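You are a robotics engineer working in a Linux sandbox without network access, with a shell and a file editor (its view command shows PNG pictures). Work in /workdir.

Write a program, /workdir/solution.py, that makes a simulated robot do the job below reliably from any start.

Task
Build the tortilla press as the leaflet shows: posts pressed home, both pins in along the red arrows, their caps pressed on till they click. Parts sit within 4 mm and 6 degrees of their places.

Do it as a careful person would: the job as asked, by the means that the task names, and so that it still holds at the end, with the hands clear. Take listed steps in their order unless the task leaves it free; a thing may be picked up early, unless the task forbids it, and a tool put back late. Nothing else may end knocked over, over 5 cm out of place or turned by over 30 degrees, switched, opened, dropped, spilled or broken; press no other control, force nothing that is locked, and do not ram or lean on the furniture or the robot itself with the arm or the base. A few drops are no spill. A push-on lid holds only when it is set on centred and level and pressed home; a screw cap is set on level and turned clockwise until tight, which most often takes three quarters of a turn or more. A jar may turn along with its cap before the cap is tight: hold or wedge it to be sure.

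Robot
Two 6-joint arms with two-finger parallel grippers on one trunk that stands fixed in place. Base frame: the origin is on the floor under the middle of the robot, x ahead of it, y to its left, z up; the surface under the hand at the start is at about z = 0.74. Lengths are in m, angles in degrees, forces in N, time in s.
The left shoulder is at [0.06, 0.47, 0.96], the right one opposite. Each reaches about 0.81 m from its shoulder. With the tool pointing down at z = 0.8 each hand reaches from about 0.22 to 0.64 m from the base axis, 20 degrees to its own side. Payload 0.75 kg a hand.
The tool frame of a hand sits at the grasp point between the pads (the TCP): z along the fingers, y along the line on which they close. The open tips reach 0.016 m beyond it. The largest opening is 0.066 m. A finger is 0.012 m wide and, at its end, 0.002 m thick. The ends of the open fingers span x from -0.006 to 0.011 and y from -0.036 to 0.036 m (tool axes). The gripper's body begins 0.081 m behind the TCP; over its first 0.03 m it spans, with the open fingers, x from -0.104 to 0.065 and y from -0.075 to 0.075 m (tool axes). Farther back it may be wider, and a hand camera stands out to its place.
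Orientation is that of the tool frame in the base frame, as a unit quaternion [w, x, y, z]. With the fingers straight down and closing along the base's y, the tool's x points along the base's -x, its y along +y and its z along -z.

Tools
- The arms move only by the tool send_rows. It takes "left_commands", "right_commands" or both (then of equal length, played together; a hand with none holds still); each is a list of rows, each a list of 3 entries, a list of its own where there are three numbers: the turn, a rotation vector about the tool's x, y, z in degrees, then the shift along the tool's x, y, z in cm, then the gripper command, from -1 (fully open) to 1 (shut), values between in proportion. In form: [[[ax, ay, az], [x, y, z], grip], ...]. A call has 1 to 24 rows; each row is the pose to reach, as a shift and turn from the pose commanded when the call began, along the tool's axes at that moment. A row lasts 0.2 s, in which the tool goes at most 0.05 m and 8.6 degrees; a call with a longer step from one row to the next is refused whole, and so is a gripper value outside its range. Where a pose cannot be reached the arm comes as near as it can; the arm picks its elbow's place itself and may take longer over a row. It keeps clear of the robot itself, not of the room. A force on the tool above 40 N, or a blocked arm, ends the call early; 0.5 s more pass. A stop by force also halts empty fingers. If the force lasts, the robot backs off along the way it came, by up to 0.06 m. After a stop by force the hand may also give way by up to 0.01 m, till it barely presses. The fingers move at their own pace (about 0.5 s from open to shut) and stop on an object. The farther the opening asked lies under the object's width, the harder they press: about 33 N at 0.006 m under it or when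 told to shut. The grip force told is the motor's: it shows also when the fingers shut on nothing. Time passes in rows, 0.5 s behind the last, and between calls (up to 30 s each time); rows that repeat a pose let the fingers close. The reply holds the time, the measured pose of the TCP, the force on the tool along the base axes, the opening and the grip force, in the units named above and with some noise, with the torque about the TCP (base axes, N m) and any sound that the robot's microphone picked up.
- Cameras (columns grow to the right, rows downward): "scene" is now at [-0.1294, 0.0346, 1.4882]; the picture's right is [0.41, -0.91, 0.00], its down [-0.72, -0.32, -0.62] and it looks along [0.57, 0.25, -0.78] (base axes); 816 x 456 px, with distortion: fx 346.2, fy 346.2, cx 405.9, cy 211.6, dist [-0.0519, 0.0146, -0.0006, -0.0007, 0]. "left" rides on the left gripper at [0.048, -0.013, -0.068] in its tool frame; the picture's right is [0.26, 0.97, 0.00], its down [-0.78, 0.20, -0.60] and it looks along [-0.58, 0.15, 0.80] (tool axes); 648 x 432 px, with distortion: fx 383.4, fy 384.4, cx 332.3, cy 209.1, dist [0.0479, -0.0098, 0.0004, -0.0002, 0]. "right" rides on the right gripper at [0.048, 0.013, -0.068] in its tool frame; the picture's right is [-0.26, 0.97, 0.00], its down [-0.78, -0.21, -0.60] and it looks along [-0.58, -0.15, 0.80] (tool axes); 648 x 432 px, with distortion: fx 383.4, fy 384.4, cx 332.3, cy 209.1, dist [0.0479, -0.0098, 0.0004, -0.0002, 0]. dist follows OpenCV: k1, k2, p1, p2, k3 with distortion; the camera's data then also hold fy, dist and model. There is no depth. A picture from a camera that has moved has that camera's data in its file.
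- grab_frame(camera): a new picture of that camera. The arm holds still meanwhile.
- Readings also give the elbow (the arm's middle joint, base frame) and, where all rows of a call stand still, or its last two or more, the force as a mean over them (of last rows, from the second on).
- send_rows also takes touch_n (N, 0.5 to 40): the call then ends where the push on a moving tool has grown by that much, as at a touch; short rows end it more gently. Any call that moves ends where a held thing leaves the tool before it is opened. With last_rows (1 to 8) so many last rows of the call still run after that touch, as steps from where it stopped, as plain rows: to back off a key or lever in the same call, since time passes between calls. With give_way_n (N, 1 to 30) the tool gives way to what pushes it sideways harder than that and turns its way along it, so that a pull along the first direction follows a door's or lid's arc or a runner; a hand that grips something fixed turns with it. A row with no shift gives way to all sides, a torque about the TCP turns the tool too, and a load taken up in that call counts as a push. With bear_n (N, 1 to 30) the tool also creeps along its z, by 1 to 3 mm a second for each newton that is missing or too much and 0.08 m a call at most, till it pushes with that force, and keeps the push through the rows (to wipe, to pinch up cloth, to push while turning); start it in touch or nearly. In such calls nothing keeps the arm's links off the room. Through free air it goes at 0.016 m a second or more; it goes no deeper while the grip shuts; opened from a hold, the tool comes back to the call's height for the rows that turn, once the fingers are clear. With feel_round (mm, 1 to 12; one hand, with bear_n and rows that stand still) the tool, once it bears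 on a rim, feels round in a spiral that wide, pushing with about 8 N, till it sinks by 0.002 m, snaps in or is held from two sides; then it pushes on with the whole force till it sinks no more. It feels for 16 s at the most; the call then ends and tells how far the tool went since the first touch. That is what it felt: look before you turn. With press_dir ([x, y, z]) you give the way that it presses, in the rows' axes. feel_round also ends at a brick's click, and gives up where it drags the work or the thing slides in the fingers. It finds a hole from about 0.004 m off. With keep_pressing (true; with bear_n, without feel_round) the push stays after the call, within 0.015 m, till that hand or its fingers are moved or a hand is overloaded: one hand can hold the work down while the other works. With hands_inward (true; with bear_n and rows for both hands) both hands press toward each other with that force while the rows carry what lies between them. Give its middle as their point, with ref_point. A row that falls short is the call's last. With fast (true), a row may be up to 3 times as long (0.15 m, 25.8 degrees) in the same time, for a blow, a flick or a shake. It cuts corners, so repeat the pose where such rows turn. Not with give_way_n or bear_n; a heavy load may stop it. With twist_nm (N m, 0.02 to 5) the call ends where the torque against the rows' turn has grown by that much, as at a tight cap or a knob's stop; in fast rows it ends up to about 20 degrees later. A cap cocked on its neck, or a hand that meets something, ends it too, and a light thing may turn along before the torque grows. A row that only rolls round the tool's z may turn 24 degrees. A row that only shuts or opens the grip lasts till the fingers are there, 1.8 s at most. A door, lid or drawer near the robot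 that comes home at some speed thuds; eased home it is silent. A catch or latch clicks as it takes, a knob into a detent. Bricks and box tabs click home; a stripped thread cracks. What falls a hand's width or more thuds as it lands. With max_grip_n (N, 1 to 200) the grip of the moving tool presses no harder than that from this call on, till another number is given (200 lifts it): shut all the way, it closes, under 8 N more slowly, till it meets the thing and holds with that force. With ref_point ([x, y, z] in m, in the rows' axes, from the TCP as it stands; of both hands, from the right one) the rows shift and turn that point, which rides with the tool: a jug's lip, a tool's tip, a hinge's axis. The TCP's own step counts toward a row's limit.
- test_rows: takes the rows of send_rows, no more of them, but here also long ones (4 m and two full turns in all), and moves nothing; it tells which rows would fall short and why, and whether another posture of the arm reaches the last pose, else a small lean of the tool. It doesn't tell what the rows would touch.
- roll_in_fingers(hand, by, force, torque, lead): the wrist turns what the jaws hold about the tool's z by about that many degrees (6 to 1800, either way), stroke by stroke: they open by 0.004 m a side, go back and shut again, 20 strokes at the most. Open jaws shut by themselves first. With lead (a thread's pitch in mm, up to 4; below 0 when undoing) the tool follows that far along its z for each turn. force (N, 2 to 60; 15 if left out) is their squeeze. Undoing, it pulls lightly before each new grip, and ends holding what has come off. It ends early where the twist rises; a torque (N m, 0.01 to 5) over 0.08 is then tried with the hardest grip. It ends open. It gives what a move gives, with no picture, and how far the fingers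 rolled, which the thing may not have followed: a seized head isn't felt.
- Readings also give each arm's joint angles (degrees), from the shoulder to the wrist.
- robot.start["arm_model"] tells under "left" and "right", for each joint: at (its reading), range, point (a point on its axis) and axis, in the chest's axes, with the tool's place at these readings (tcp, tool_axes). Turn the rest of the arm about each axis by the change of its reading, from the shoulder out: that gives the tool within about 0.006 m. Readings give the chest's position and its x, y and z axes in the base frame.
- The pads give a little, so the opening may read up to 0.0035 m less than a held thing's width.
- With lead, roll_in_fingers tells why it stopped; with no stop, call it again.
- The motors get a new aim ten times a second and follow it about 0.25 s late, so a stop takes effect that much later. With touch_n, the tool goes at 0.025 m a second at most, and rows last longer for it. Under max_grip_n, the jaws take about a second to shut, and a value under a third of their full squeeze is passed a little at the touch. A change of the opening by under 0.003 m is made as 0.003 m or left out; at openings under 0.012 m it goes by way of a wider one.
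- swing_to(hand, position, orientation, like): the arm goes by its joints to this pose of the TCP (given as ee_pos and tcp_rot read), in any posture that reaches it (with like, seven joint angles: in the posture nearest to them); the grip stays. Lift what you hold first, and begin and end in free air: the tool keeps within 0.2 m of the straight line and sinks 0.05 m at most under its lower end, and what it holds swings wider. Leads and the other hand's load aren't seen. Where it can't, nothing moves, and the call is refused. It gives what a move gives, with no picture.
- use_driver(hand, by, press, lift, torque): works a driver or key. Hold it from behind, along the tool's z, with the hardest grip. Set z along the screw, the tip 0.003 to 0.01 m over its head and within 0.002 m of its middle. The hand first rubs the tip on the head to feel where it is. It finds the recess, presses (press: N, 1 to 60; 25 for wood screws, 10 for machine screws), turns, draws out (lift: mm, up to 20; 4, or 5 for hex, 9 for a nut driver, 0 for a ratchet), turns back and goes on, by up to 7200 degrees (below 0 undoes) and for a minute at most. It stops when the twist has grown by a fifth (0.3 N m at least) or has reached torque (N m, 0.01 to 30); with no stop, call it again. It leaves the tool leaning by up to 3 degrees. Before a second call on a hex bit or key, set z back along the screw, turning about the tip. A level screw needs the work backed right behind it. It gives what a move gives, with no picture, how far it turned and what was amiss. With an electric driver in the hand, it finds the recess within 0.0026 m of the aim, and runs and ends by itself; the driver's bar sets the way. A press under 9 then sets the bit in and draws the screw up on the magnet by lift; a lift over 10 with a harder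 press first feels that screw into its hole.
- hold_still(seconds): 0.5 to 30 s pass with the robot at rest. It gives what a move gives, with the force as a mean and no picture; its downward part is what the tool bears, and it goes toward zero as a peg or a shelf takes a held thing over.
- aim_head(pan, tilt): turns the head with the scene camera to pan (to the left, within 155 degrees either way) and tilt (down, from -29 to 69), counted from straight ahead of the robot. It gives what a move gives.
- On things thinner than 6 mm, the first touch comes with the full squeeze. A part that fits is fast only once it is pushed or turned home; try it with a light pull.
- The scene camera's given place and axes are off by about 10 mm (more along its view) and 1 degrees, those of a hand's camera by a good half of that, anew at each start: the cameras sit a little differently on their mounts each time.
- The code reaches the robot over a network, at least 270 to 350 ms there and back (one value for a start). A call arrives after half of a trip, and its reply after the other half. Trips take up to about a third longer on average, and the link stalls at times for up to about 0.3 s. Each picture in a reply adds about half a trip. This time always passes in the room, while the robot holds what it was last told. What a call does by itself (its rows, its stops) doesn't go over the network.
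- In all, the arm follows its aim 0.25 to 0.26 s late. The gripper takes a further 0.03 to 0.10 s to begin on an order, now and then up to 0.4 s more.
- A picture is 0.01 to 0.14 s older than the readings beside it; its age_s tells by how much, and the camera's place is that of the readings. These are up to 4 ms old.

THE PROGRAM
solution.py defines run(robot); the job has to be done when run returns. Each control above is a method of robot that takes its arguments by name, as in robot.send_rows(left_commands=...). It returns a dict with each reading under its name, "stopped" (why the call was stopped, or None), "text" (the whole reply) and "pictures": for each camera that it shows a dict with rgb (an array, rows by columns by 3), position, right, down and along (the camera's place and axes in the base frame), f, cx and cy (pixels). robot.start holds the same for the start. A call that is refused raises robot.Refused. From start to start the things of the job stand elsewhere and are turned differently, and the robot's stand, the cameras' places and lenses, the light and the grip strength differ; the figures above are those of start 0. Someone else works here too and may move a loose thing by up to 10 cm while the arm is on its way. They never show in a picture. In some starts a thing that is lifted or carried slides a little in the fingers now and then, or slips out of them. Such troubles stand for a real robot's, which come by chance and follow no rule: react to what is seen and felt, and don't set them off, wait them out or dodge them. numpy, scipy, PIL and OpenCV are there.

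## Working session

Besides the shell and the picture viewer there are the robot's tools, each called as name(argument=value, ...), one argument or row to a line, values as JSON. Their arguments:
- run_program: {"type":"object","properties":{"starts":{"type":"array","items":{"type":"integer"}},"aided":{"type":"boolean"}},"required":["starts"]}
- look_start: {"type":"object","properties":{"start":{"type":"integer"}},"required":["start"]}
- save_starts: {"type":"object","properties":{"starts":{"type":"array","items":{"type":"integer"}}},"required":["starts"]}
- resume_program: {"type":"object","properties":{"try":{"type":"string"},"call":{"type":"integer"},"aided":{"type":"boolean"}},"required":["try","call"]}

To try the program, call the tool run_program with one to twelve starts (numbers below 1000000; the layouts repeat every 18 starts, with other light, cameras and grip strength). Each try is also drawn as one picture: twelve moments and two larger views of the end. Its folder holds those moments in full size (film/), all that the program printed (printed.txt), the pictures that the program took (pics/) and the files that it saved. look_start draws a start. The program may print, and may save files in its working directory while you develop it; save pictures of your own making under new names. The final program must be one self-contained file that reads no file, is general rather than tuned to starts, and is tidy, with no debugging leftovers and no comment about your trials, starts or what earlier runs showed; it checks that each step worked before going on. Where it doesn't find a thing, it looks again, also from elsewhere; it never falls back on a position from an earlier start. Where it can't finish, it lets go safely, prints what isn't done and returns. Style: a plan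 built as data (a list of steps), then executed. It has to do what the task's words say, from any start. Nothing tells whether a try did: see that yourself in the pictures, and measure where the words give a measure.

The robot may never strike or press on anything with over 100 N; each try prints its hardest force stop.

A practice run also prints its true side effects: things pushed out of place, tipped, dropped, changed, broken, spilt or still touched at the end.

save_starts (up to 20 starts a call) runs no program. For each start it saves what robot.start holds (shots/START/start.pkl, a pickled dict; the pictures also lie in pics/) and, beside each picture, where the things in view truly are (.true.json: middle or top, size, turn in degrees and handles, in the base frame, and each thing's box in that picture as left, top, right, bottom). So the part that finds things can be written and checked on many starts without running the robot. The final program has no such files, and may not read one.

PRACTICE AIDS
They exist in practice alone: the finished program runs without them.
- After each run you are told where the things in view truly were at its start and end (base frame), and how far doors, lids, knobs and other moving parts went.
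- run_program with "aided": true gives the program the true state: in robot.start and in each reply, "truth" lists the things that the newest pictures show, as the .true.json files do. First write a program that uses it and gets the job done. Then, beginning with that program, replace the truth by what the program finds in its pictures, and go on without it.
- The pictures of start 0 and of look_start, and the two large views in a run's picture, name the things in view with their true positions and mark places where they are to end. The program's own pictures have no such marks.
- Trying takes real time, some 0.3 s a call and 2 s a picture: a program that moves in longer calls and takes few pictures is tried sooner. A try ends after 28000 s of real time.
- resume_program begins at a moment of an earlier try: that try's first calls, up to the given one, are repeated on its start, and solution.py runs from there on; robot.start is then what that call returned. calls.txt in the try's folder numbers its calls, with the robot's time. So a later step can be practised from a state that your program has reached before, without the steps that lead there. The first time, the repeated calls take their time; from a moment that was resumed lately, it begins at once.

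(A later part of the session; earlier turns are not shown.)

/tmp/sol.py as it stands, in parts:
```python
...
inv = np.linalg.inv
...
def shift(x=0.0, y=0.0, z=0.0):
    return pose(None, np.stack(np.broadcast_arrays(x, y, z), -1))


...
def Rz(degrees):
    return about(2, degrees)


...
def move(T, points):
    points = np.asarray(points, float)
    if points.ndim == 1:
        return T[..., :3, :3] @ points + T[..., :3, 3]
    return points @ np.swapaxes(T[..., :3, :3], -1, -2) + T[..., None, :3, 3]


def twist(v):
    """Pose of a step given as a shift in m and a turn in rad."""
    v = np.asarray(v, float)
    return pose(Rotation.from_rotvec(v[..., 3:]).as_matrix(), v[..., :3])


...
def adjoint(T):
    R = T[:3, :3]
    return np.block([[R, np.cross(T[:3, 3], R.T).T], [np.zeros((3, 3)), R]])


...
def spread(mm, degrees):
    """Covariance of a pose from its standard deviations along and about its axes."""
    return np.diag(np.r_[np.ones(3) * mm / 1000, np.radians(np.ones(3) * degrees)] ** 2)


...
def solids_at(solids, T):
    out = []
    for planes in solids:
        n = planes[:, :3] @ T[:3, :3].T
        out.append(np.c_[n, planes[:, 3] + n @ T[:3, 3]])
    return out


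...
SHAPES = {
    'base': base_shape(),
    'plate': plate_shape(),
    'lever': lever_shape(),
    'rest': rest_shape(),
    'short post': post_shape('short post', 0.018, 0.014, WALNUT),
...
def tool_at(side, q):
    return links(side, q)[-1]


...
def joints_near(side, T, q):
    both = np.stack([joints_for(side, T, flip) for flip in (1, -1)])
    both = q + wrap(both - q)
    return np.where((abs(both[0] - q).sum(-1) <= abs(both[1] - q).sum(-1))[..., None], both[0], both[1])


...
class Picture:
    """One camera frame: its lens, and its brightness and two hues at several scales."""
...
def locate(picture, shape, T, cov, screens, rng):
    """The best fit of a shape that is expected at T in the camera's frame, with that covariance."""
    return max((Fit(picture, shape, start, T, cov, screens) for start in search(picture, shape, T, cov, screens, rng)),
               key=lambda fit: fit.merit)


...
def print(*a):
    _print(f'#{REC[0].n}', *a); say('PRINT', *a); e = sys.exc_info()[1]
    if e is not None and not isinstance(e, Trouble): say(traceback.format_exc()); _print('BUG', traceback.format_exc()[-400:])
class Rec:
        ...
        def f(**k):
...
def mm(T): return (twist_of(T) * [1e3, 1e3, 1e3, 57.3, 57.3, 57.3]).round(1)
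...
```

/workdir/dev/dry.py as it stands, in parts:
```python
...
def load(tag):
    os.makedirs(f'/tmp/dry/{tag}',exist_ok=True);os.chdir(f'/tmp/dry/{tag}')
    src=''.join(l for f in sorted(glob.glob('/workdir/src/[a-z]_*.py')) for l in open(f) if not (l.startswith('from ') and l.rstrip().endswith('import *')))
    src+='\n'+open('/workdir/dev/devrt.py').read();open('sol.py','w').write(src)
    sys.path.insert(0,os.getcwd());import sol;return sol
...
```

View /tmp/m.jpg

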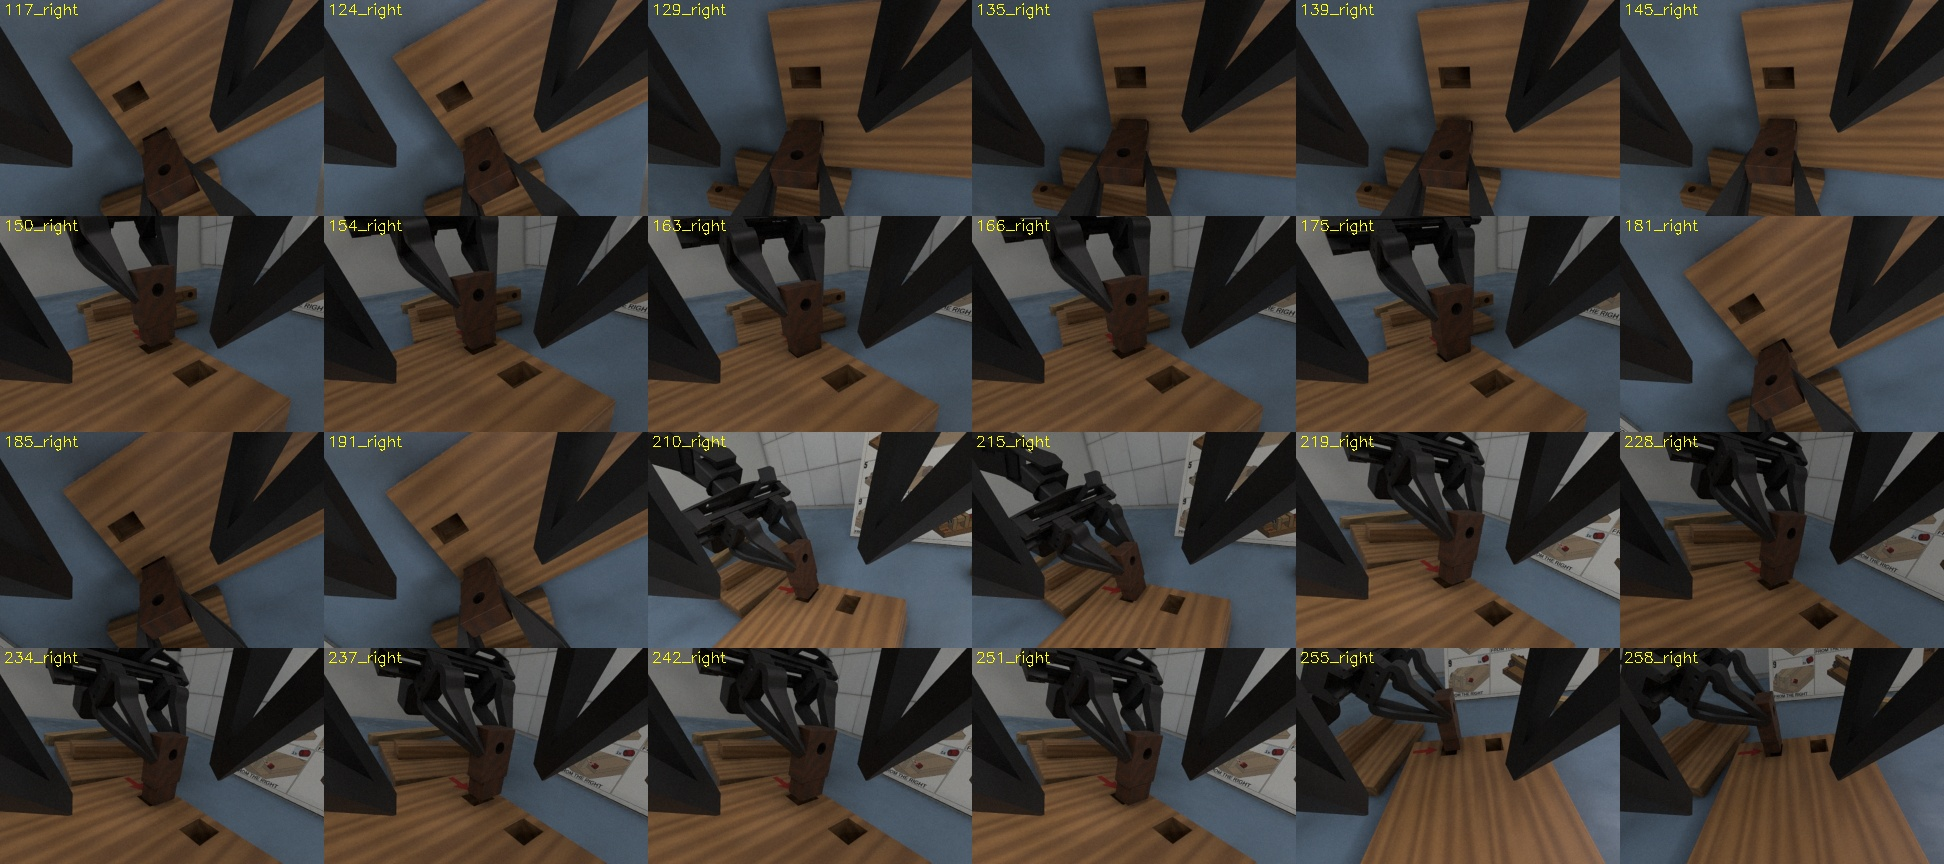

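```bash
cd /workdir && cat src/d_see.py | sed -n 1,285p
```

```text
from c_arms import *

# ---------------------------------------------------------------- fitting shapes to pictures

# Hues (red over blue, green over both) of each material, counted from the table's, with their spread.
HUES = np.array([[0.92, 0.03], [0.78, 0.05], [0.66, -0.07], [1.25, -0.35], [0.25, 0], [0.27, 0]], np.float32)
SPREAD = np.array([[0.33, 0.13], [0.33, 0.13], [0.30, 0.13], [0.50, 0.25], [0.35, 0.15], [0.28, 0.15]], np.float32)
UNSEEN = 0.35


class Picture:
    """One camera frame: its lens, and its brightness and two hues at several scales."""

    def __init__(self, data, table=None):
        self.rgb = np.asarray(data['rgb'], np.float32)
        self.size = np.array(self.rgb.shape[1::-1])
        self.focal = np.array([data['f'], data.get('fy', data['f'])])
        self.centre = np.array([data['cx'], data['cy']])
        self.dist = np.array(data.get('dist', np.zeros(5)), float)
        u, _, v = np.linalg.svd(np.array([data['right'], data['down'], data['along']]).T)
        self.told = pose(u @ v, data['position'])
        self.hidden = np.zeros(self.rgb.shape[:2], np.uint8)
        self.floor = 0.06 * float(np.percentile(self.rgb[::4, ::4], 80)) + 2
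        self._maps, self.fits, self.camera, self.colours = {}, {}, None, None
        self.table = np.zeros(3, np.float32)
        tones = self.tones(cv2.GaussianBlur(self.rgb, (0, 0), 2)[::4, ::4])
        bluest = np.median(tones[tones[..., 1] < np.percentile(tones[..., 1], 10) + 0.03], 0)
        bluest[1] = min(bluest[1], -0.2)
        self.table = bluest if table is None or bluest[1] < table[1] + 0.06 else table

    def tones(self, rgb):
        r, g, b = np.moveaxis(np.log(rgb + self.floor), -1, 0)
        return np.stack([(r + g + b) / 3, r - b, g - (r + b) / 2], -1) - self.table

    def map(self, blur):
        if blur not in self._maps:
            self._maps[blur] = cv2.GaussianBlur(self.tones(cv2.GaussianBlur(self.rgb, (0, 0), 0.7)), (0, 0), blur)
        return self._maps[blur]

    def project(self, points):
        xy = points[..., :2] / np.maximum(points[..., 2:], 0.004)
        k1, k2, p1, p2 = self.dist[:4]
        r2 = np.minimum(np.sum(xy * xy, -1), 2.5)
        x, y = np.clip(xy[..., 0], -2, 2), np.clip(xy[..., 1], -2, 2)
        skew = np.stack([2 * p1 * x * y + p2 * (r2 + 2 * x * x), p1 * (r2 + 2 * y * y) + 2 * p2 * x * y], -1)
        return (xy * (1 + k1 * r2 + k2 * r2 * r2)[..., None] + skew) * self.focal + self.centre

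    def index(self, uv):
        """Flat pixel indices, and whether each is in plain view."""
        u, v = np.rint(uv[..., 0]).astype(int), np.rint(uv[..., 1]).astype(int)
        w, h = self.size
        flat = np.clip(v, 0, h - 1) * w + np.clip(u, 0, w - 1)
        return flat, (u > 1) & (v > 1) & (u < w - 2) & (v < h - 2) & (self.hidden.ravel()[flat] == 0)

    def paint(self, canvas, corners, value, grow=3):
        """Fills what a convex body, given by its corners in the camera's frame, covers."""
        if corners[:, 2].min() <= 0.005:
            a, b = np.triu_indices(len(corners), 1)
            corners = (corners[a] + np.linspace(0, 1, 30)[:, None, None] * (corners[b] - corners[a])).reshape(-1, 3)
        else:
            corners = np.linspace(corners, np.roll(corners, 1, 0), 6).reshape(-1, 3)
        corners = corners[corners[:, 2] > 0.005]
        if len(corners) > 3:
            hull = cv2.convexHull(np.rint(self.project(corners)).astype(np.int32))
            cv2.fillConvexPoly(canvas, hull, value)
            cv2.polylines(canvas, [hull], True, value, 2 * grow)


def blocked(points, solids, slack=0.0003):
    """Which points (camera frame) lie behind one of the solids."""
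    out = np.zeros(len(points), bool)
    for planes in solids:
        along = points @ planes[:, :3].T
        room = planes[:, 3] - slack
        with np.errstate(divide='ignore', invalid='ignore'):
            t = room / along
        enter = np.where(along < 0, t, 0).max(1)
        leave = np.where(along > 0, t, 1).min(1)
        out |= np.maximum(enter, 0) < np.minimum(leave, 1)
    return out


class Edges:
    """The edge points of a shape that a picture should show, with the shape at T in the camera's frame."""

    def __init__(self, picture, shape, T, screens=(), margin=0.0, pitch=3.0, pick=None):
        rows = shape.rows
        eye = inv(T)[:3, 3]
        sight = unit(eye - rows[:, :3])
        f1, f2 = np.sum(sight * rows[:, 6:9], 1), np.sum(sight * rows[:, 9:12], 1)
        kind = rows[:, 12]
        rim = (f1 > 0) != (f2 > 0)
        use = np.where(kind >= OPENING, f1 > 0.25, rim | ((kind == SHARP) & (np.minimum(f1, f2) > 0.1)))
        index = np.flatnonzero(use) if pick is None else pick
        points = move(T, rows[index, :3])
        uv = picture.project(points)
        step = (picture.project(move(T, rows[index, :3] + 0.01 * rows[index, 3:6])) - uv) * 100
        length = norm(step, axis=1)
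        if pick is None:
            keep = (points[:, 2] > 0.012) & (uv > -margin).all(1) & (uv < picture.size + margin).all(1)
            keep &= np.diff(np.floor(np.cumsum(np.minimum(length, pitch)) / pitch + 1e-6), prepend=0) > 0
            keep[keep] = ~blocked(points[keep], solids_at(shape.solids, T))
            keep[keep] = ~blocked(points[keep], screens, -0.0005)
            index, points, uv, step, length = index[keep], points[keep], uv[keep], step[keep], length[keep]
        rows = rows[index]
        self.index, self.uv, self.kind, self.stuff = index, uv, rows[:, 12].astype(int), rows[:, 13].astype(int)
        self.rim = rim[index] & (self.kind < OPENING)
        self.length, self.scale = np.maximum(length, pitch), picture.focal[0] / np.maximum(1000 * points[:, 2], 12)
        outward = np.where((self.kind >= OPENING)[:, None], rows[:, 9:12], rows[:, 6:9] + rows[:, 9:12])
        normal = unit(step[:, ::-1] * (1, -1))
        away = picture.project(move(T, rows[:, :3] + 1e-5 * outward)) - uv
        self.normal = normal * np.where(np.sum(normal * away, 1) < 0, -1, 1)[:, None]
        steps = [X, Y, Z] + [np.cross(axis, rows[:, :3]) for axis in (X, Y, Z)]
        self.jacobian = np.stack([(picture.project(move(T, rows[:, :3] + 1e-6 * s)) - uv) * 1e6 for s in steps], -1)
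        self.across = np.einsum('nk,nkj->nj', self.normal, self.jacobian)
        self.behind = 2 * move(T, rows[:, :3] + 0.001 * unit(outward))
        # An outline may look a little wide or narrow; that of a mirroring steel shaft much more so.
        steel, along = self.stuff == STEEL, rows[:, 0] / SHAFT
        millimetres = np.c_[0.15 * (self.rim & ~steel), 0.5 * steel * along, 0.5 * steel * (1 - along)]
        self.swelling = self.scale[:, None] * millimetres

    def tell(self, sure, miss=0.0, size=np.zeros(3)):
        """The information that the points give on the pose, whatever the swelling, and which way their offsets pull.

        Close up, the shape's own errors count for more than the pixels."""
        w = sure * np.minimum(self.length, 12) / (3 + self.scale ** 3 * np.where(self.stuff == STEEL, 1.5, 0.4))
        J = np.c_[self.across, self.swelling]
        info, pull = J.T @ (J * w[:, None]), J.T @ (w * miss)
        by_size = info[:6, 6:] @ inv(info[6:, 6:] + np.eye(3))
        return info[:6, :6] - by_size @ info[6:, :6], pull[:6] - by_size @ (pull[6:] - size)


def likeness(tones, stuff):
    d = np.sum(((tones[..., 1:] - HUES[stuff]) / SPREAD[stuff]) ** 2, -1)
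    return 1 / (1 + (d / 2) ** 2)


def evidence(inner, outer, edges):
    """How much the tones on the two sides look like each edge: 0 to 1."""
    d = outer - inner
    light = np.where(edges.kind == OPENING, np.maximum(d[..., 0], 0), np.where(edges.kind == MARK, 0, d[..., 0]))
    hue = np.where(edges.kind == OPENING, 0, np.where(edges.kind == MARK, 3 * np.maximum(d[..., 2], 0) ** 2,
                                                      d[..., 1] ** 2 + 2 * d[..., 2] ** 2))
    contrast = light * light + 2 * hue
    own = np.where((edges.kind == OPENING)[:, None], outer, inner)
    return contrast / (contrast + 0.08) * (0.15 + 0.85 * likeness(own, edges.stuff))


def agreement(picture, edges, uv, reach):
    """Evidence for each edge point when it lies at uv, looked for within the reach in pixels."""
    tones = picture.map(max(0.5, reach / 2)).reshape(-1, 3)
    a, seen_a = picture.index(uv - reach * edges.normal)
    b, seen_b = picture.index(uv + reach * edges.normal)
    return np.where(seen_a & seen_b, evidence(tones[a], tones[b], edges), UNSEEN)


def root(cov):
    w, v = np.linalg.eigh(cov)
    return v * np.sqrt(np.maximum(w, 1e-16))


def search(picture, shape, T, cov, screens, rng):
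    """Annealed search within the given uncertainty; returns a few likely poses."""
    L = root(cov)
    edges = Edges(picture, shape, T, screens)
    if len(edges.uv) < 6:
        edges = Edges(picture, shape, T, screens, 60)
    if len(edges.uv) < 6:
        return [T]
    wander = float(np.sqrt(np.mean(np.sum((edges.jacobian @ L) ** 2, (1, 2)))))
    if wander < 1.0:
        return [T]
    extent = float(np.sqrt(np.sum(np.var(edges.uv, 0))))
    stages = [r for r in (10, 6, 3.5, 2) if r <= max(2, min(1.2 * wander, extent / 5))]
    z = np.zeros((1, 6))
    for stage, reach in enumerate(stages):
        edges = Edges(picture, shape, T @ twist(L @ z[0]), screens, 2 * wander if stage == 0 else 30)
        if len(edges.uv) > 170:
            odds = np.where(edges.kind >= OPENING, 2.5, 1.0)
            pick = np.sort(rng.choice(edges.index, 170, False, odds / odds.sum()))
            edges = Edges(picture, shape, T @ twist(L @ z[0]), screens, pick=pick)
        if len(edges.uv) < 6:
            break
        across = edges.across @ L
        stride = root(inv(across.T @ across / len(across) / reach ** 2 + 2 * np.eye(6)))
        points = shape.rows[edges.index, :3]

        def merit(z):
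            uv = picture.project(move(T @ twist(z @ L.T), points).astype(np.float32))
            worth = min(len(points), 100) * 0.9
            return worth * agreement(picture, edges, uv, reach).mean(1) - 0.5 * np.sum(z * z, 1)

        if stage == 0:
            count = int(np.clip(150 * (wander / reach) ** 2, 150, 2500))
            z = np.vstack([z, 1.15 * rng.standard_normal((count, 6))])
        score = merit(z)
        keep = 10 if stage == 0 else 4
        chosen = []
        for i in np.argsort(-score)[:300]:
            if all(np.sqrt(np.mean((across @ (z[i] - z[j])) ** 2)) > 0.7 * reach for j in chosen):
                chosen.append(i)
                if len(chosen) == keep:
                    break
        z, score = z[chosen], score[chosen]
        for scale in (1.0, 0.7, 0.5, 0.4, 0.3):
            tries = z[:, None] + scale * rng.standard_normal((len(z), 24, 6)) @ stride.T * 0.6
            scores = merit(tries.reshape(-1, 6)).reshape(len(z), -1)
            weights = np.exp(np.minimum(scores - scores.max(1, keepdims=True), 0) / 1.5)
            mean = np.einsum('ct,ctj->cj', weights / weights.sum(1, keepdims=True), tries)
            tries = np.concatenate([tries, mean[:, None], z[:, None]], 1)
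            scores = np.c_[scores, merit(mean), score]
            z, score = tries[np.arange(len(z)), scores.argmax(1)], scores.max(1)
        order = np.argsort(-score)
        z, score = z[order], score[order]
    return [T @ twist(L @ v) for v in z[:2]]


def measure(picture, edges, reach):
    """Offset of the nearest fitting edge along each point's normal, its evidence, and whether it is in view."""
    offsets = np.arange(-reach - 2, reach + 2.01, 0.5)
    tangent = edges.normal[:, ::-1] * (1, -1)
    line = edges.uv[:, None] + offsets[:, None] * edges.normal[:, None]
    rgb = 0
    for side in (-1.5, 0, 1.5):
        at = (line + side * tangent[:, None]).astype(np.float32)
        rgb = rgb + cv2.remap(picture.rgb, at, None, cv2.INTER_LINEAR, borderMode=cv2.BORDER_REPLICATE) / 3
    rgb = cv2.GaussianBlur(rgb, (5, 1), 1.0)
    tones = picture.tones(rgb).transpose(1, 0, 2)
    strength = evidence(tones[:-8], tones[8:], edges).T
    slope = norm(rgb[:, 5:-3] - rgb[:, 3:-5], axis=2)
    offsets = offsets[4:-4]
    peak = np.zeros(slope.shape, bool)
    peak[:, 1:-1] = (slope[:, 1:-1] >= slope[:, :-2]) & (slope[:, 1:-1] > slope[:, 2:])
    nearness = np.exp(-0.5 * (offsets / (0.7 * reach)) ** 2)
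    worth = peak * strength * np.sqrt(slope / (slope.max(1, keepdims=True) + 1e-6)) * nearness
    i, k = np.arange(len(slope)), np.clip(worth.argmax(1), 1, len(offsets) - 2)
    a, b, c = slope[i, k - 1], slope[i, k], slope[i, k + 1]
    found = offsets[k] + 0.5 * np.clip(0.5 * (a - c) / np.minimum(a - 2 * b + c, -1e-6), -0.5, 0.5)
    seen = picture.index(edges.uv - 2 * edges.normal)[1] & picture.index(edges.uv + 2 * edges.normal)[1]
    return found, strength[i, k] * peak[i, k] * seen, seen


class Fit:
    """A shape's pose in a picture, refined on its edges, with what the picture tells about it.

    It has the length of the edges in view (seen), the share of them that are found, how far the pose is from the prior
    one (surprise), and a merit that weighs all that."""

    def __init__(self, picture, shape, T, prior, cov, screens):
        self.T, self.info, self.pull = T, np.zeros((6, 6)), np.zeros(6)
        self.seen, self.share, self.surprise, self.merit = 0, 0.0, 0.0, -np.inf
        precision, size = np.eye(9), np.zeros(3)
        precision[:6, :6] = inv(cov + 1e-13 * np.eye(6))
        for reach, soft in ((4, 2.0), (3, 1.2), (2.5, 0.8), (2.5, 0.7)):
            edges = Edges(picture, shape, self.T, screens)
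            if len(edges.uv) < 6:
                return
            edges.uv += (edges.swelling @ size)[:, None] * edges.normal
            found, strength, seen = measure(picture, edges, reach)
            J, off = np.c_[edges.across, edges.swelling], np.r_[twist_of(inv(prior) @ self.T), size]
            miss, slack = found, np.hypot(1, 0.2 * edges.scale)
            for _ in range(4):
                sure = np.clip(1.6 * strength - 0.25, 0, 1) / (1 + (miss / soft / slack) ** 2) ** 2
                w = sure * np.minimum(edges.length, 12) / 3 / slack ** 2
                step = np.linalg.solve(J.T @ (J * w[:, None]) + precision, J.T @ (w * found) - precision @ off)
                miss = found - J @ step
            self.T, size = self.T @ twist(step[:6]), size + step[6:]
        self.info, self.pull = edges.tell(sure, miss, size)
        self.tally(shape, edges, seen, np.clip(2.5 * strength - 0.25, 0, 1) / (1 + (miss / 1.3 / slack) ** 4))
        off = twist_of(inv(prior) @ self.T)
        self.surprise = float(off @ precision[:6, :6] @ off)
        self.merit = 0.6 * (self.share * max(self.seen, 1) - 0.4 * self.seen) - 0.5 * (self.surprise + size @ size)

    def tally(self, shape, edges, seen, good):
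        """Sums up the edges; those with the shape itself behind them are faint and count for less."""
        plain = edges.rim & ~blocked(edges.behind, solids_at(shape.solids, self.T))
        count = seen * np.where(plain | (edges.kind >= OPENING), 1, 0.4) * edges.length / 3
        self.seen = float(count.sum())
        self.share = float(count @ good) / max(self.seen, 1)


def locate(picture, shape, T, cov, screens, rng):
    """The best fit of a shape that is expected at T in the camera's frame, with that covariance."""
    return max((Fit(picture, shape, start, T, cov, screens) for start in search(picture, shape, T, cov, screens, rng)),
               key=lambda fit: fit.merit)
```

```bash
cd /workdir && cat > /tmp/f119.py <<'E'
import sys;sys.path.insert(0,'/workdir/dev');from dry import *
S=load('f');d='/workdir/runs/024_start119/pics/';rng=np.random.default_rng(0)
def pic(n,table=None):
    dd=json.load(open(d+n+'.json'));dd['rgb']=cv2.imread(d+n+'.png')[:,:,::-1].copy();return S.Picture(dd,table)
t0=pic('000_right').table
base=S.shift(.425,.010,.74)@S.Rz(-80);goal=S.shift(-.029,.112,.034)
for n in [117,124,129,135,139,145,150,154,163,166,175,181,185,191,201,210,215,219,228,234,237,242,251,255,258,262,266,272,276,285,293]:
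    p=pic(f'{n:03d}_right',t0);T=S.inv(p.told)@base
    A=S.adjoint(S.inv(T));cov=A@S.spread(8,2.5)@A.T
    post=T@goal@S.shift(z=.022);scr=S.solids_at(S.SHAPES['short post'].solids,post)
    fb=max((S.locate(p,S.SHAPES['base'],T,cov,(),rng) for _ in range(2)),key=lambda f:f.merit)
    fp=max((S.locate(p,S.SHAPES['short post'],fb.T@goal@S.shift(z=.022),S.spread(4,2),(),rng) for _ in range(2)),key=lambda f:f.merit)
    R=S.inv(fb.T@goal)@fp.T
    q=pic(sorted(f[:-4] for f in os.listdir(d) if f.endswith('left.png') and int(f[:3])>n)[0],t0)
    print(n,f'{fb.share:.2f} {fp.share:.2f}','tip',(S.move(R,(0,0,-.02))*1e3).round(1),S.mm(R)[3:],'left cam',(S.move(S.inv(base@goal),q.told[:3,3])*1e3).round(1))
E
python3 /tmp/f119.py
```

```text
117 0.76 0.87 tip [ 1.  -0.3  4.3] [ 0.  -0.6  0. ] left cam [ -6.8  22.5 151.4]
124 0.71 0.89 tip [ 3.1  1.  -0.4] [-0.  -0.7 -0.1] left cam [ -5.8  23.9 146.3]
129 0.75 0.86 tip [3.5 1.2 2.3] [ 0.1 -0.9 -0.1] left cam [ -5.4  23.9 148.6]
135 0.71 0.89 tip [ 3.2  0.4 -0.2] [-0.  -0.3  0. ] left cam [ -6.6  23.3 146.2]
139 0.73 0.87 tip [4.7 0.6 3.5] [-0.3 -0.3  0.2] left cam [ -5.1  23.8 150.1]
145 0.71 0.89 tip [ 4.   0.4 -0.1] [-0.   0.8  0.4] left cam [ -6.8  23.6 145.7]
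150 0.70 0.74 tip [ 5.6 -0.   8.5] [-0.3  0.  -0.4] left cam [ -6.7  22.9 153.7]
154 0.68 0.76 tip [-1.5  0.6  3.5] [ 0.3  0.  -1. ] left cam [-14.3  22.2 149.2]
163 0.67 0.79 tip [ 0.7  0.3 -1.3] [-0.4  0.3 -0.4] left cam [-13.3  23.7 143.9]
166 0.71 0.77 tip [1.1 1.9 4.1] [-0.3  0.7 -0.8] left cam [-12.9  24.3 148.9]
175 0.70 0.77 tip [ 1.7  0.9 -0.1] [-0.6  2.4 -0.2] left cam [-14.1  24.5 144.5]
181 0.78 0.87 tip [1.9 1.9 4.1] [-0.2  3.4  0. ] left cam [-13.1  25.1 149.7]
185 0.75 0.88 tip [ 1.  -1.8  3.2] [-0.1 -0.6 -0.2] left cam [-23.5  21.8 148.2]
191 0.72 0.83 tip [ 3.5 -0.1 -0.6] [ 0.1 -0.7  0. ] left cam [-22.4  23.  144.1]
201 0.87 0.80 tip [ 3.4 -0.1  9.3] [ 0.  -1.3  0.5] left cam [-23.5  23.1 153.6]
210 0.85 0.80 tip [ 3.1 -1.3  5.1] [-0.4 -1.2  0. ] left cam [-24.   23.6 149.2]
215 0.83 0.80 tip [5.1 1.7 0.3] [ 0.2 -1.6  0.2] left cam [-23.9  25.3 143.7]
219 0.75 0.82 tip [6.5 0.8 5.5] [ 0.3 -1.8  0.9] left cam [-23.9  24.4 148.7]
228 0.74 0.80 tip [ 3.1 -0.5  5.3] [-0.1 -1.3  0.7] left cam [-25.9  23.8 149. ]
234 0.70 0.81 tip [4.5 1.4 0.2] [ 0.2 -1.3  0.4] left cam [-24.5  25.  143.7]
237 0.77 0.80 tip [6.3 1.6 6.8] [ 0.5 -1.5  0.3] left cam [-23.3  24.8 150.3]
242 0.73 0.80 tip [ 4.4 -1.1  5.6] [-0.2 -0.8  0.6] left cam [-23.8  23.7 149.1]
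251 0.71 0.81 tip [ 6.3  1.1 -0.1] [-0.2 -1.3  0.3] left cam [-22.8  25.5 143.5]
255 0.85 0.86 tip [6.2 1.9 3.9] [-0.1 -0.8 -0.2] left cam [-22.5  25.7 147.6]
258 0.83 0.85 tip [-0.   0.6  3.5] [ 0.3 -0.6 -0. ] left cam [-28.1  23.9 147.4]
262 0.83 0.83 tip [-0.7  0.8 -2.4] [0.3 0.3 0. ] left cam [-28.1  24.3 141.6]
266 0.84 0.85 tip [-0.5  0.9  3. ] [ 0.2  0.2 -0. ] left cam [-28.1  23.9 146.9]
272 0.84 0.86 tip [ 3.2  3.4 -0. ] [ 0.4 -0.3  0.2] left cam [-26.8  26.4 143.1]
276 0.75 0.75 tip [4.2 2.6 3.6] [-0.1 -0.9  0.1] left cam [-26.2  26.3 147. ]
285 0.73 0.76 tip [ 3.1 -0.9  6.1] [-0.2 -1.  -0. ] left cam [-27.4  23.  149.2]
293 0.69 0.77 tip [ 4.8  0.9 -0.3] [-0.2 -1.3  0.6] left cam [-27.5  25.2 142.5]
```

```bash
cd /workdir && cat > /tmp/j95.py <<'E'
import sys;sys.path.insert(0,'/workdir/dev');from dry import *
S=load('f');np.set_printoptions(suppress=True,linewidth=200,precision=2)
run,side,a,b=sys.argv[1],sys.argv[2],int(sys.argv[3]),int(sys.argv[4])
L=pickle.load(open(f'/workdir/runs/{run}/log.pkl','rb'));aim=None
for i,(n,k,r) in enumerate(L[:b]):
    if n=='swing_to' and k['hand']==side and not isinstance(r,str): aim=np.delete(k['like'],2);q=np.delete(r[side+'_joint angles'],2)
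    if n=='send_rows' and side+'_commands' in k and aim is not None:
        T=S.tool_at(side,aim);qs=[S.joints_near(side,T@S.twist(np.r_[np.array(p)/100,np.radians(t)]),aim) for t,p,g in k[side+'_commands']]
        new=np.delete(r[side+'_joint angles'],2)
        if i>=a: print(i,len(qs),'lead',qs[-2]-aim,'end',qs[-1]-aim,'moved',new-q,'q-aim',new-qs[-1],'F',r[side+'_ft_force'],r['stopped'] or '')
        aim,q=qs[-1],new
E
python3 /tmp/j95.py 025_start95 left 198 250;python3 /tmp/j95.py 025_start95 left 299 332
```

```text
199 7 lead [  8.   -15.87  29.91  -3.96 -20.88 -36.02] end [  8.   -15.87  29.91  -3.96 -20.88 -36.02] moved [  7.7 -15.1  29.4  -4.  -20.3 -35.9] q-aim [-0.26  2.26 -0.3  -0.25  0.51  0.23] F [4.7, -4.2, -0.9] 
201 6 lead [  0.15   6.01   1.49   8.53  -1.94 -10.55] end [  0.03   5.07   1.21   8.41  -1.72 -10.28] moved [  0.4   3.9   1.7   8.5  -2.3 -10.7] q-aim [ 0.11  1.08  0.18 -0.16 -0.07 -0.18] F [-0.4, -1.7, 0.6] 
206 4 lead [ 0.15  1.75  0.37  1.25 -0.62 -1.82] end [ 0.15  0.8   0.1   1.14 -0.39 -1.59] moved [ 0.   0.9  0.   0.9 -0.3 -1.3] q-aim [-0.04  1.18  0.08 -0.4   0.02  0.1 ] F [0.5, -0.7, 0.3] 
207 4 lead [ 0.07  0.02 -0.07 -0.21  0.1   0.1 ] end [-0.04  0.02 -0.07 -0.21  0.1   0.1 ] moved [ 0.1  0.   0.  -0.1  0.   0. ] q-aim [ 0.1   1.15  0.15 -0.29 -0.08 -0.  ] F [0.2, 0.0, 0.0] 
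210 4 lead [-0.13 -0.02  0.19 -0.42  0.23  0.67] end [ 0.02 -0.02 -0.09 -0.29  0.05  0.41] moved [-0.2 -0.1  0.  -0.2  0.1  0.5] q-aim [-0.11  1.08  0.24 -0.2  -0.03  0.09] F [-1.6, 0.0, -0.2] 
211 4 lead [ 0.09 -0.02  0.08  0.26  0.06 -0.43] end [-0.02 -0.02  0.08  0.11  0.06 -0.18] moved [ 0.1  0.   0.   1.   0.  -1. ] q-aim [ 0.01  1.09  0.16  0.69 -0.09 -0.73] F [1.8, -1.9, -0.3] 
212 4 lead [-0.03 -0.01  0.38  0.32 -0.01 -0.2 ] end [-0.03 -0.01  0.11  0.45 -0.01 -0.45] moved [ 0.   0.   0.1 -0.6  0.   0.4] q-aim [ 0.04  1.1   0.15 -0.37 -0.08  0.11] F [0.8, -1.3, 0.2] 
213 6 lead [ 0.2   2.92  0.58  3.16 -0.77 -3.95] end [ 0.09  1.98  0.32  3.12 -0.52 -3.81] moved [ 0.1  1.1  0.2  3.6 -0.1 -3.6] q-aim [0.05 0.22 0.04 0.11 0.34 0.32] F [-1.2, 1.6, 3.6] 
216 4 lead [ 0.11 -2.76 -0.78 -1.3   0.74  2.5 ] end [ 0.11 -1.89 -0.48 -1.2   0.57  2.28] moved [ 0.  -0.8 -0.1 -1.5  0.1  1.8] q-aim [-0.06  1.31  0.42 -0.19 -0.12 -0.16] F [-2.2, 2.3, -0.1] 
220 4 lead [-0.86  1.33  1.37  2.99  1.2  -3.86] end [-0.74  0.4   1.1   2.95  1.02 -3.71] moved [-0.7  0.   0.8  2.7  1.1 -3.4] q-aim [-0.03  0.91  0.12 -0.44 -0.05  0.15] F [0.4, -0.5, -0.1] 
221 4 lead [ 0.14  0.87 -0.09 -0.43  0.03  0.61] end [ 0.02 -0.1  -0.09 -0.33  0.03  0.39] moved [ 0.   0.1  0.  -0.5  0.   0.7] q-aim [-0.05  1.11  0.21 -0.61 -0.08  0.46] F [-0.8, 0.1, -0.2] 
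222 4 lead [ 0.13  0.03 -0.01 -0.07  0.02 -0.06] end [ 0.01  0.03 -0.01 -0.15  0.02  0.11] moved [ 0.1  0.  -0.1  0.1 -0.1  0. ] q-aim [ 0.04  1.08  0.11 -0.36 -0.21  0.35] F [0.0, -0.5, 0.1] 
223 4 lead [ 0.08 -0.06  0.01  0.11 -0.41 -0.21] end [ 0.08 -0.06  0.01  0.01 -0.17  0.01] moved [ 0.   0.   0.  -0.1  0.   0. ] q-aim [-0.04  1.14  0.11 -0.47 -0.04  0.34] F [0.1, 0.5, -0.3] 
224 4 lead [-0.01 -0.01 -0.01  0.11 -0.26 -0.25] end [-0.01 -0.01 -0.01 -0.03 -0.    0.02] moved [0. 0. 0. 0. 0. 0.] q-aim [-0.03  1.15  0.12 -0.43 -0.04  0.32] F [0.9, -1.9, 0.4] 
225 4 lead [-0.03 -0.   -0.02  0.16 -0.27 -0.3 ] end [-0.03 -0.   -0.02 -0.01  0.    0.01] moved [ 0.   0.   0.  -0.1  0.   0. ] q-aim [-0.01  1.15  0.14 -0.52 -0.04  0.31] F [0.7, -0.8, -0.4] 
228 4 lead [ 0.06  1.05  0.1  -0.37 -0.    0.59] end [ 0.06  0.09 -0.18 -0.33 -0.    0.44] moved [ 0.   0.2  0.  -0.4  0.1  0.4] q-aim [-0.06  1.25  0.32 -0.6   0.06  0.26] F [-2.8, 1.7, 0.2] 
229 4 lead [-0.12  0.11 -0.28  0.35  0.1  -0.59] end [-0.12  0.11  0.02  0.14  0.1  -0.26] moved [-0.1  0.  -0.3  0.5  0.  -0.8] q-aim [-0.04  1.14  0.   -0.24 -0.04 -0.28] F [1.3, -1.8, 0.0] 
230 4 lead [-0.05 -0.03  0.22 -0.06  0.06  0.26] end [-0.05 -0.03 -0.05 -0.06  0.06  0.14] moved [ 0.   0.   0.1 -0.4  0.   0.8] q-aim [ 0.01  1.18  0.16 -0.58 -0.1   0.38] F [-1.4, -0.3, -0.7] 
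231 6 lead [ 0.05  2.97  0.89  4.35 -0.57 -5.21] end [ 0.05  2.03  0.62  4.16 -0.29 -4.93] moved [ 0.1  1.1  0.4  5.2 -0.1 -5.2] q-aim [ 0.06  0.25 -0.06  0.46  0.1   0.11] F [-1.8, 1.5, 7.4] 
234 4 lead [ 0.14 -2.71 -0.78 -0.6   0.21  1.92] end [ 0.14 -1.84 -0.5  -0.64  0.21  1.85] moved [ 0.  -0.6 -0.3 -1.2  0.1  1.9] q-aim [-0.08  1.49  0.14 -0.1  -0.02  0.17] F [2.5, -0.6, 0.3] 
237 4 lead [-0.88  1.63  1.57  4.06  2.07 -5.18] end [-0.77  0.69  1.31  3.87  1.9  -4.9 ] moved [-0.6  0.5  1.2  3.8  1.9 -5.1] q-aim [ 0.09  1.3   0.03 -0.18 -0.02 -0.03] F [-0.3, -1.4, 0.5] 
238 4 lead [-0.17  0.13 -0.11  0.    0.07  0.11] end [-0.05  0.13 -0.11 -0.04  0.07  0.04] moved [-0.1  0.   0.   0.1  0.   0. ] q-aim [ 0.03  1.17  0.14 -0.04 -0.09 -0.07] F [0.9, -1.2, -0.1] 
239 4 lead [-0.   -0.02  0.34 -0.01  0.01  0.11] end [-0.   -0.02  0.06 -0.01  0.01  0.  ] moved [ 0.   0.   0.1 -0.5  0.   0.5] q-aim [ 0.03  1.19  0.18 -0.53 -0.1   0.43] F [0.1, 0.8, 0.1] 
240 4 lead [ 0.03  0.    0.07  0.15  0.   -0.32] end [ 0.03  0.    0.07 -0.01  0.   -0.07] moved [0. 0. 0. 0. 0. 0.] q-aim [ 0.    1.18  0.12 -0.52 -0.1   0.49] F [-0.7, 0.6, 0.4] 
241 4 lead [-0.    0.   -0.03  0.17  0.   -0.3 ] end [-0.    0.   -0.03 -0.02  0.    0.01] moved [ 0.  -0.1  0.   0.   0.   0. ] q-aim [ 0.    1.08  0.14 -0.5  -0.11  0.49] F [0.4, 0.4, 0.5] 
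242 4 lead [ 0.01 -0.03 -0.01  0.21 -0.02 -0.35] end [ 0.01 -0.03 -0.01 -0.01 -0.02  0.01] moved [0. 0. 0. 0. 0. 0.] q-aim [-0.    1.11  0.15 -0.49 -0.09  0.48] F [1.5, -0.2, -0.6] 
245 4 lead [-0.13  0.02  0.11 -0.27 -0.07  0.41] end [-0.01  0.02 -0.16 -0.3  -0.07  0.36] moved [ 0.   0.   0.   0.1  0.  -0.3] q-aim [ 0.    1.09  0.31 -0.09 -0.02 -0.18] F [-1.0, 0.5, -1.3] 
246 6 lead [ 0.04  2.92  0.61  3.5   0.04 -4.47] end [ 0.04  2.01  0.36  3.27  0.04 -4.08] moved [ 0.1  1.2  0.   3.7  0.4 -3.7] q-aim [ 0.07  0.29 -0.05  0.34  0.34  0.2 ] F [-0.4, 1.8, 7.3] 
249 4 lead [ 0.13 -2.66 -0.8  -0.59  0.02  1.91] end [ 0.13 -1.79 -0.53 -0.57  0.3   1.8 ] moved [ 0.  -0.5 -0.4 -1.  -0.1  1.5] q-aim [-0.06  1.58  0.08 -0.09 -0.06 -0.1 ] F [-1.0, 0.6, -0.3] 
300 4 lead [ 0.01  1.72  0.21  0.67  0.31 -1.21] end [ 0.01  0.83 -0.06  0.48  0.16 -0.88] moved [ 0.   0.9  0.1  0.8  0.3 -1.3] q-aim [-0.05  1.21  0.05 -0.07 -0.08 -0.2 ] F [-0.1, -1.0, -0.2] 
301 4 lead [-0.08  0.08 -0.04 -0.04  0.06  0.13] end [-0.08  0.08 -0.04  0.02  0.06 -0.02] moved [ 0.   0.   0.  -0.1  0.   0. ] q-aim [ 0.03  1.13  0.09 -0.19 -0.14 -0.18] F [-0.5, -1.1, -0.3] 
302 4 lead [-0.01  0.   -0.01 -0.12  0.    0.23] end [-0.01  0.   -0.01 -0.04  0.    0.05] moved [0.  0.  0.  0.  0.1 0.1] q-aim [ 0.03  1.13  0.1  -0.15 -0.04 -0.13] F [-0.4, -0.1, 0.0] 
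303 4 lead [-0.02  0.01 -0.02 -0.15  0.06  0.27] end [-0.02  0.01 -0.02 -0.06  0.06  0.05] moved [0. 0. 0. 0. 0. 0.] q-aim [ 0.06  1.12  0.12 -0.1  -0.1  -0.18] F [0.4, -0.6, -0.2] 
304 4 lead [-0.01 -0.    0.01 -0.11  0.04  0.25] end [-0.01 -0.    0.01  0.    0.04 -0.  ] moved [0. 0. 0. 0. 0. 0.] q-aim [ 0.06  1.12  0.11 -0.1  -0.14 -0.18] F [0.4, -0.1, 0.4] 
305 4 lead [-0.01  0.   -0.01 -0.16 -0.    0.32] end [-0.01  0.   -0.01 -0.02 -0.    0.03] moved [-0.1  0.   0.   0.   0.   0. ] q-aim [-0.03  1.12  0.12 -0.08 -0.14 -0.21] F [0.4, 0.0, 0.1] 
308 4 lead [ 0.13 -0.04  0.22 -0.42 -0.45  0.68] end [ 0.13 -0.04 -0.06 -0.26 -0.13  0.37] moved [ 0.1  0.   0.  -0.4 -0.1  0.5] q-aim [-0.06  1.16  0.18 -0.21 -0.1  -0.08] F [-0.8, 0.8, 0.3] 
309 6 lead [ 0.12  3.15 -0.23  2.12  0.63 -3.24] end [ 0.02  2.27 -0.    1.96  0.48 -2.96] moved [ 0.1  1.5 -0.2  1.4  0.8 -2.1] q-aim [ 0.02  0.39 -0.02 -0.77  0.22  0.78] F [-3.5, 2.5, 1.4] 
312 4 lead [ 0.24 -2.66 -0.07 -1.34 -0.43  2.6 ] end [ 0.24 -1.81 -0.34 -1.19 -0.11  2.27] moved [ 0.2 -0.7  0.  -0.4 -0.8  1.4] q-aim [-0.02  1.51  0.32  0.01 -0.47 -0.09] F [-1.4, 0.5, 0.1] 
316 4 lead [-0.4   0.32  0.34 -0.13  0.69  0.55] end [-0.3   0.32  0.07  0.03  0.54  0.23] moved [-0.3 -0.1 -0.1 -0.3  0.8  0.6] q-aim [-0.02  1.09  0.15 -0.31 -0.21  0.28] F [-0.8, -0.5, 0.6] 
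317 4 lead [-0.3  -0.02  0.06  0.2   0.65 -0.61] end [-0.2  -0.02  0.06  0.04  0.49 -0.32] moved [-0.2  0.   0.   0.4  0.4 -0.6] q-aim [-0.02  1.11  0.09  0.05 -0.3   0.  ] F [0.4, -0.4, 0.5] 
318 4 lead [-0.18  0.04  0.32 -0.06  0.43 -0.42] end [-0.08  0.04  0.06  0.08  0.25 -0.14] moved [-0.1  0.   0.   0.   0.4 -0.3] q-aim [-0.04  1.07  0.03 -0.03 -0.15 -0.15] F [0.2, -1.1, 0.1] 
319 4 lead [-0.04  0.91  0.31 -0.15  0.37 -0.12] end [-0.04  0.03  0.05  0.01  0.2  -0.12] moved [-0.1  0.2  0.  -0.5  0.4  0.1] q-aim [-0.1   1.24 -0.02 -0.54  0.05  0.07] F [-1.5, 0.3, -0.3] 
320 4 lead [-0.27  0.1  -0.11 -0.05  0.43 -0.26] end [-0.18  0.1  -0.11 -0.18  0.29 -0.  ] moved [ 0.   0.   0.   0.5  0.  -0.5] q-aim [ 0.08  1.14  0.09  0.14 -0.24 -0.43] F [-0.8, -0.7, -0.5] 
321 6 lead [-0.19  3.57  0.66  3.08  1.4  -4.39] end [-0.1   2.71  0.39  3.    1.25 -4.19] moved [-0.2  1.8  0.2  2.6  1.8 -3.2] q-aim [-0.02  0.23 -0.1  -0.26  0.32  0.55] F [-1.4, 3.9, 9.3] 
324 4 lead [ 0.08 -2.95  0.02 -0.9  -0.15  2.2 ] end [ 0.08 -2.11 -0.26 -0.79  0.16  1.92] moved [ 0.  -0.9  0.  -1.1 -0.5  1.7] q-aim [-0.11  1.43  0.16 -0.57 -0.35  0.33] F [0.6, -0.1, -0.2] 
327 4 lead [ 0.01  1.21  0.22 -0.29  0.48  0.44] end [ 0.01  0.35 -0.06 -0.29  0.33  0.44] moved [0.1 0.2 0.  0.2 0.5 0.2] q-aim [-0.02  1.28  0.21 -0.08 -0.17  0.09] F [0.0, -0.2, 0.2] 
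328 4 lead [-0.21  0.98  0.11  0.38  0.54 -0.74] end [-0.12  0.13  0.11  0.3   0.39 -0.54] moved [-0.1  0.  -0.1  0.1  0.3 -0.5] q-aim [-0.    1.15  0.01 -0.28 -0.26  0.13] F [-0.9, 1.4, -0.6] 
329 4 lead [-0.01  0.9  -0.05  0.06  0.31 -0.25] end [-0.01  0.04 -0.05 -0.04  0.15 -0.02] moved [ 0.   0.   0.   0.1  0.2 -0.2] q-aim [ 0.    1.11  0.06 -0.15 -0.21 -0.05] F [0.7, -0.3, 0.1] 
330 4 lead [-0.18  0.93  0.28 -0.13  0.25  0.  ] end [-0.08  0.07  0.02 -0.02  0.09  0.  ] moved [-0.2  0.   0.  -0.2  0.2  0.2] q-aim [-0.11  1.04  0.03 -0.32 -0.1   0.14] F [-0.2, 0.3, -0.7] 
331 4 lead [-0.06  0.92 -0.04  0.05  0.33 -0.3 ] end [-0.06  0.05 -0.04 -0.03  0.17 -0.07] moved [ 0.   0.   0.   0.4  0.1 -0.5] q-aim [-0.05  0.99  0.08  0.11 -0.17 -0.29] F [1.3, 0.6, 0.2] 
```

```bash
cd /workdir && cat > dev/enters.py <<'E'
# attempts needed per enter
import sys,glob,re,collections
for batch in sys.argv[1:]:
    res=collections.defaultdict(list)
    for f in sorted(glob.glob(f'/workdir/runs/{batch}_*/log.txt')):
        cur=None
        for l in open(f):
            m=re.match(r'#(\d+)( +)(.*)',l)
            if not m: continue
            depth=len(m.group(1))+len(m.group(2));t=m.group(3)
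            if cur and depth<=cur[1]:
                if cur[2]: res[cur[0]].append((cur[2],f.split('start')[1].split('/')[0],cur[3]))
                cur=None
            if t.startswith('> enter'): cur=[next(k for k in('post','plate','lever','pin','cap') if k in t),depth,0,m.group(1)]
            elif cur and t.startswith('> line_up'): cur[2]+=1
    for k,v in res.items(): print(batch,k,len(v),dict(sorted(collections.Counter(x[0] for x in v).items())),[f'{s}#{c}:{n}' for n,s,c in v if n>1])
E
python3 dev/enters.py 018 020 025; cat runs/0{18,20,25}_*/printed.txt | sed -E 's/^#[0-9]+ //; s/^[a-z ]+: //; s/[-0-9.]+ mm/N mm/g' | sort | uniq -c | sort -rn
```

```text
018 post 48 {1: 32, 2: 9, 3: 2, 4: 4, 6: 1} ['56#98:3', '56#237:4', '61#73:2', '61#143:2', '61#211:4', '63#65:2', '63#173:4', '66#53:2', '67#71:2', '67#122:3', '67#182:6', '68#225:2', '69#176:2', '73#184:4', '74#246:2', '76#150:2']
018 plate 12 {1: 6, 2: 6} ['59#281:2', '63#300:2', '64#336:2', '66#239:2', '67#344:2', '68#320:2']
018 pin 24 {1: 23, 5: 1} ['67#609:5']
018 cap 23 {1: 22, 2: 1} ['68#629:2']
018 lever 12 {1: 9, 2: 2, 3: 1} ['67#532:2', '69#507:3', '76#455:2']
020 post 48 {1: 29, 2: 10, 3: 5, 4: 4} ['77#137:2', '77#237:4', '79#76:2', '79#151:2', '79#212:2', '81#207:2', '82#102:2', '82#307:2', '83#138:4', '83#215:3', '88#92:3', '88#178:3', '89#129:3', '89#277:4', '90#84:2', '92#136:3', '93#160:2', '96#145:2', '96#196:4']
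020 plate 12 {1: 9, 2: 2, 4: 1} ['79#320:4', '89#429:2', '92#317:2']
020 pin 24 {1: 24} []
020 cap 24 {1: 24} []
020 lever 12 {1: 10, 2: 1, 4: 1} ['77#543:2', '82#570:4']
025 post 25 {1: 16, 2: 2, 3: 1, 4: 5, 6: 1} ['101#89:4', '108#237:4', '111#102:3', '119#89:4', '119#185:2', '126#166:4', '95#92:2', '95#203:6', '95#297:4']
025 plate 6 {1: 2, 2: 4} ['101#324:2', '108#324:2', '119#341:2', '95#440:2']
025 pin 12 {1: 12} []
025 cap 12 {1: 11, 2: 1} ['126#464:2']
025 lever 6 {1: 4, 2: 1, 6: 1} ['101#524:6', '95#613:2']
     29 The press is built.
      7 there is no room to set the cap aside
      7 the cap is not where it should be
      7 the base lies otherwise than expected
      2 the short post slipped out of the right hand
      2 the short post is not where it should be
      2 the plate slipped out of the left hand
      2 the fingers did not close squarely on the pin
      2 the base is not where it was
      1 there is no way to get a good hold of the pin
      1 there is no clear way for the arm
      1 the tall post does not go in
      1 the short post slipped out of the left hand
      1 the short post lies otherwise than expected
      1 the rest was moved while the cameras were being lined up on it
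      1 the pin slipped out of the right hand
      1 the lever slipped out of the left hand
      1 the cap lies otherwise than expected
      1 Not done: lever cap, look the press over
```

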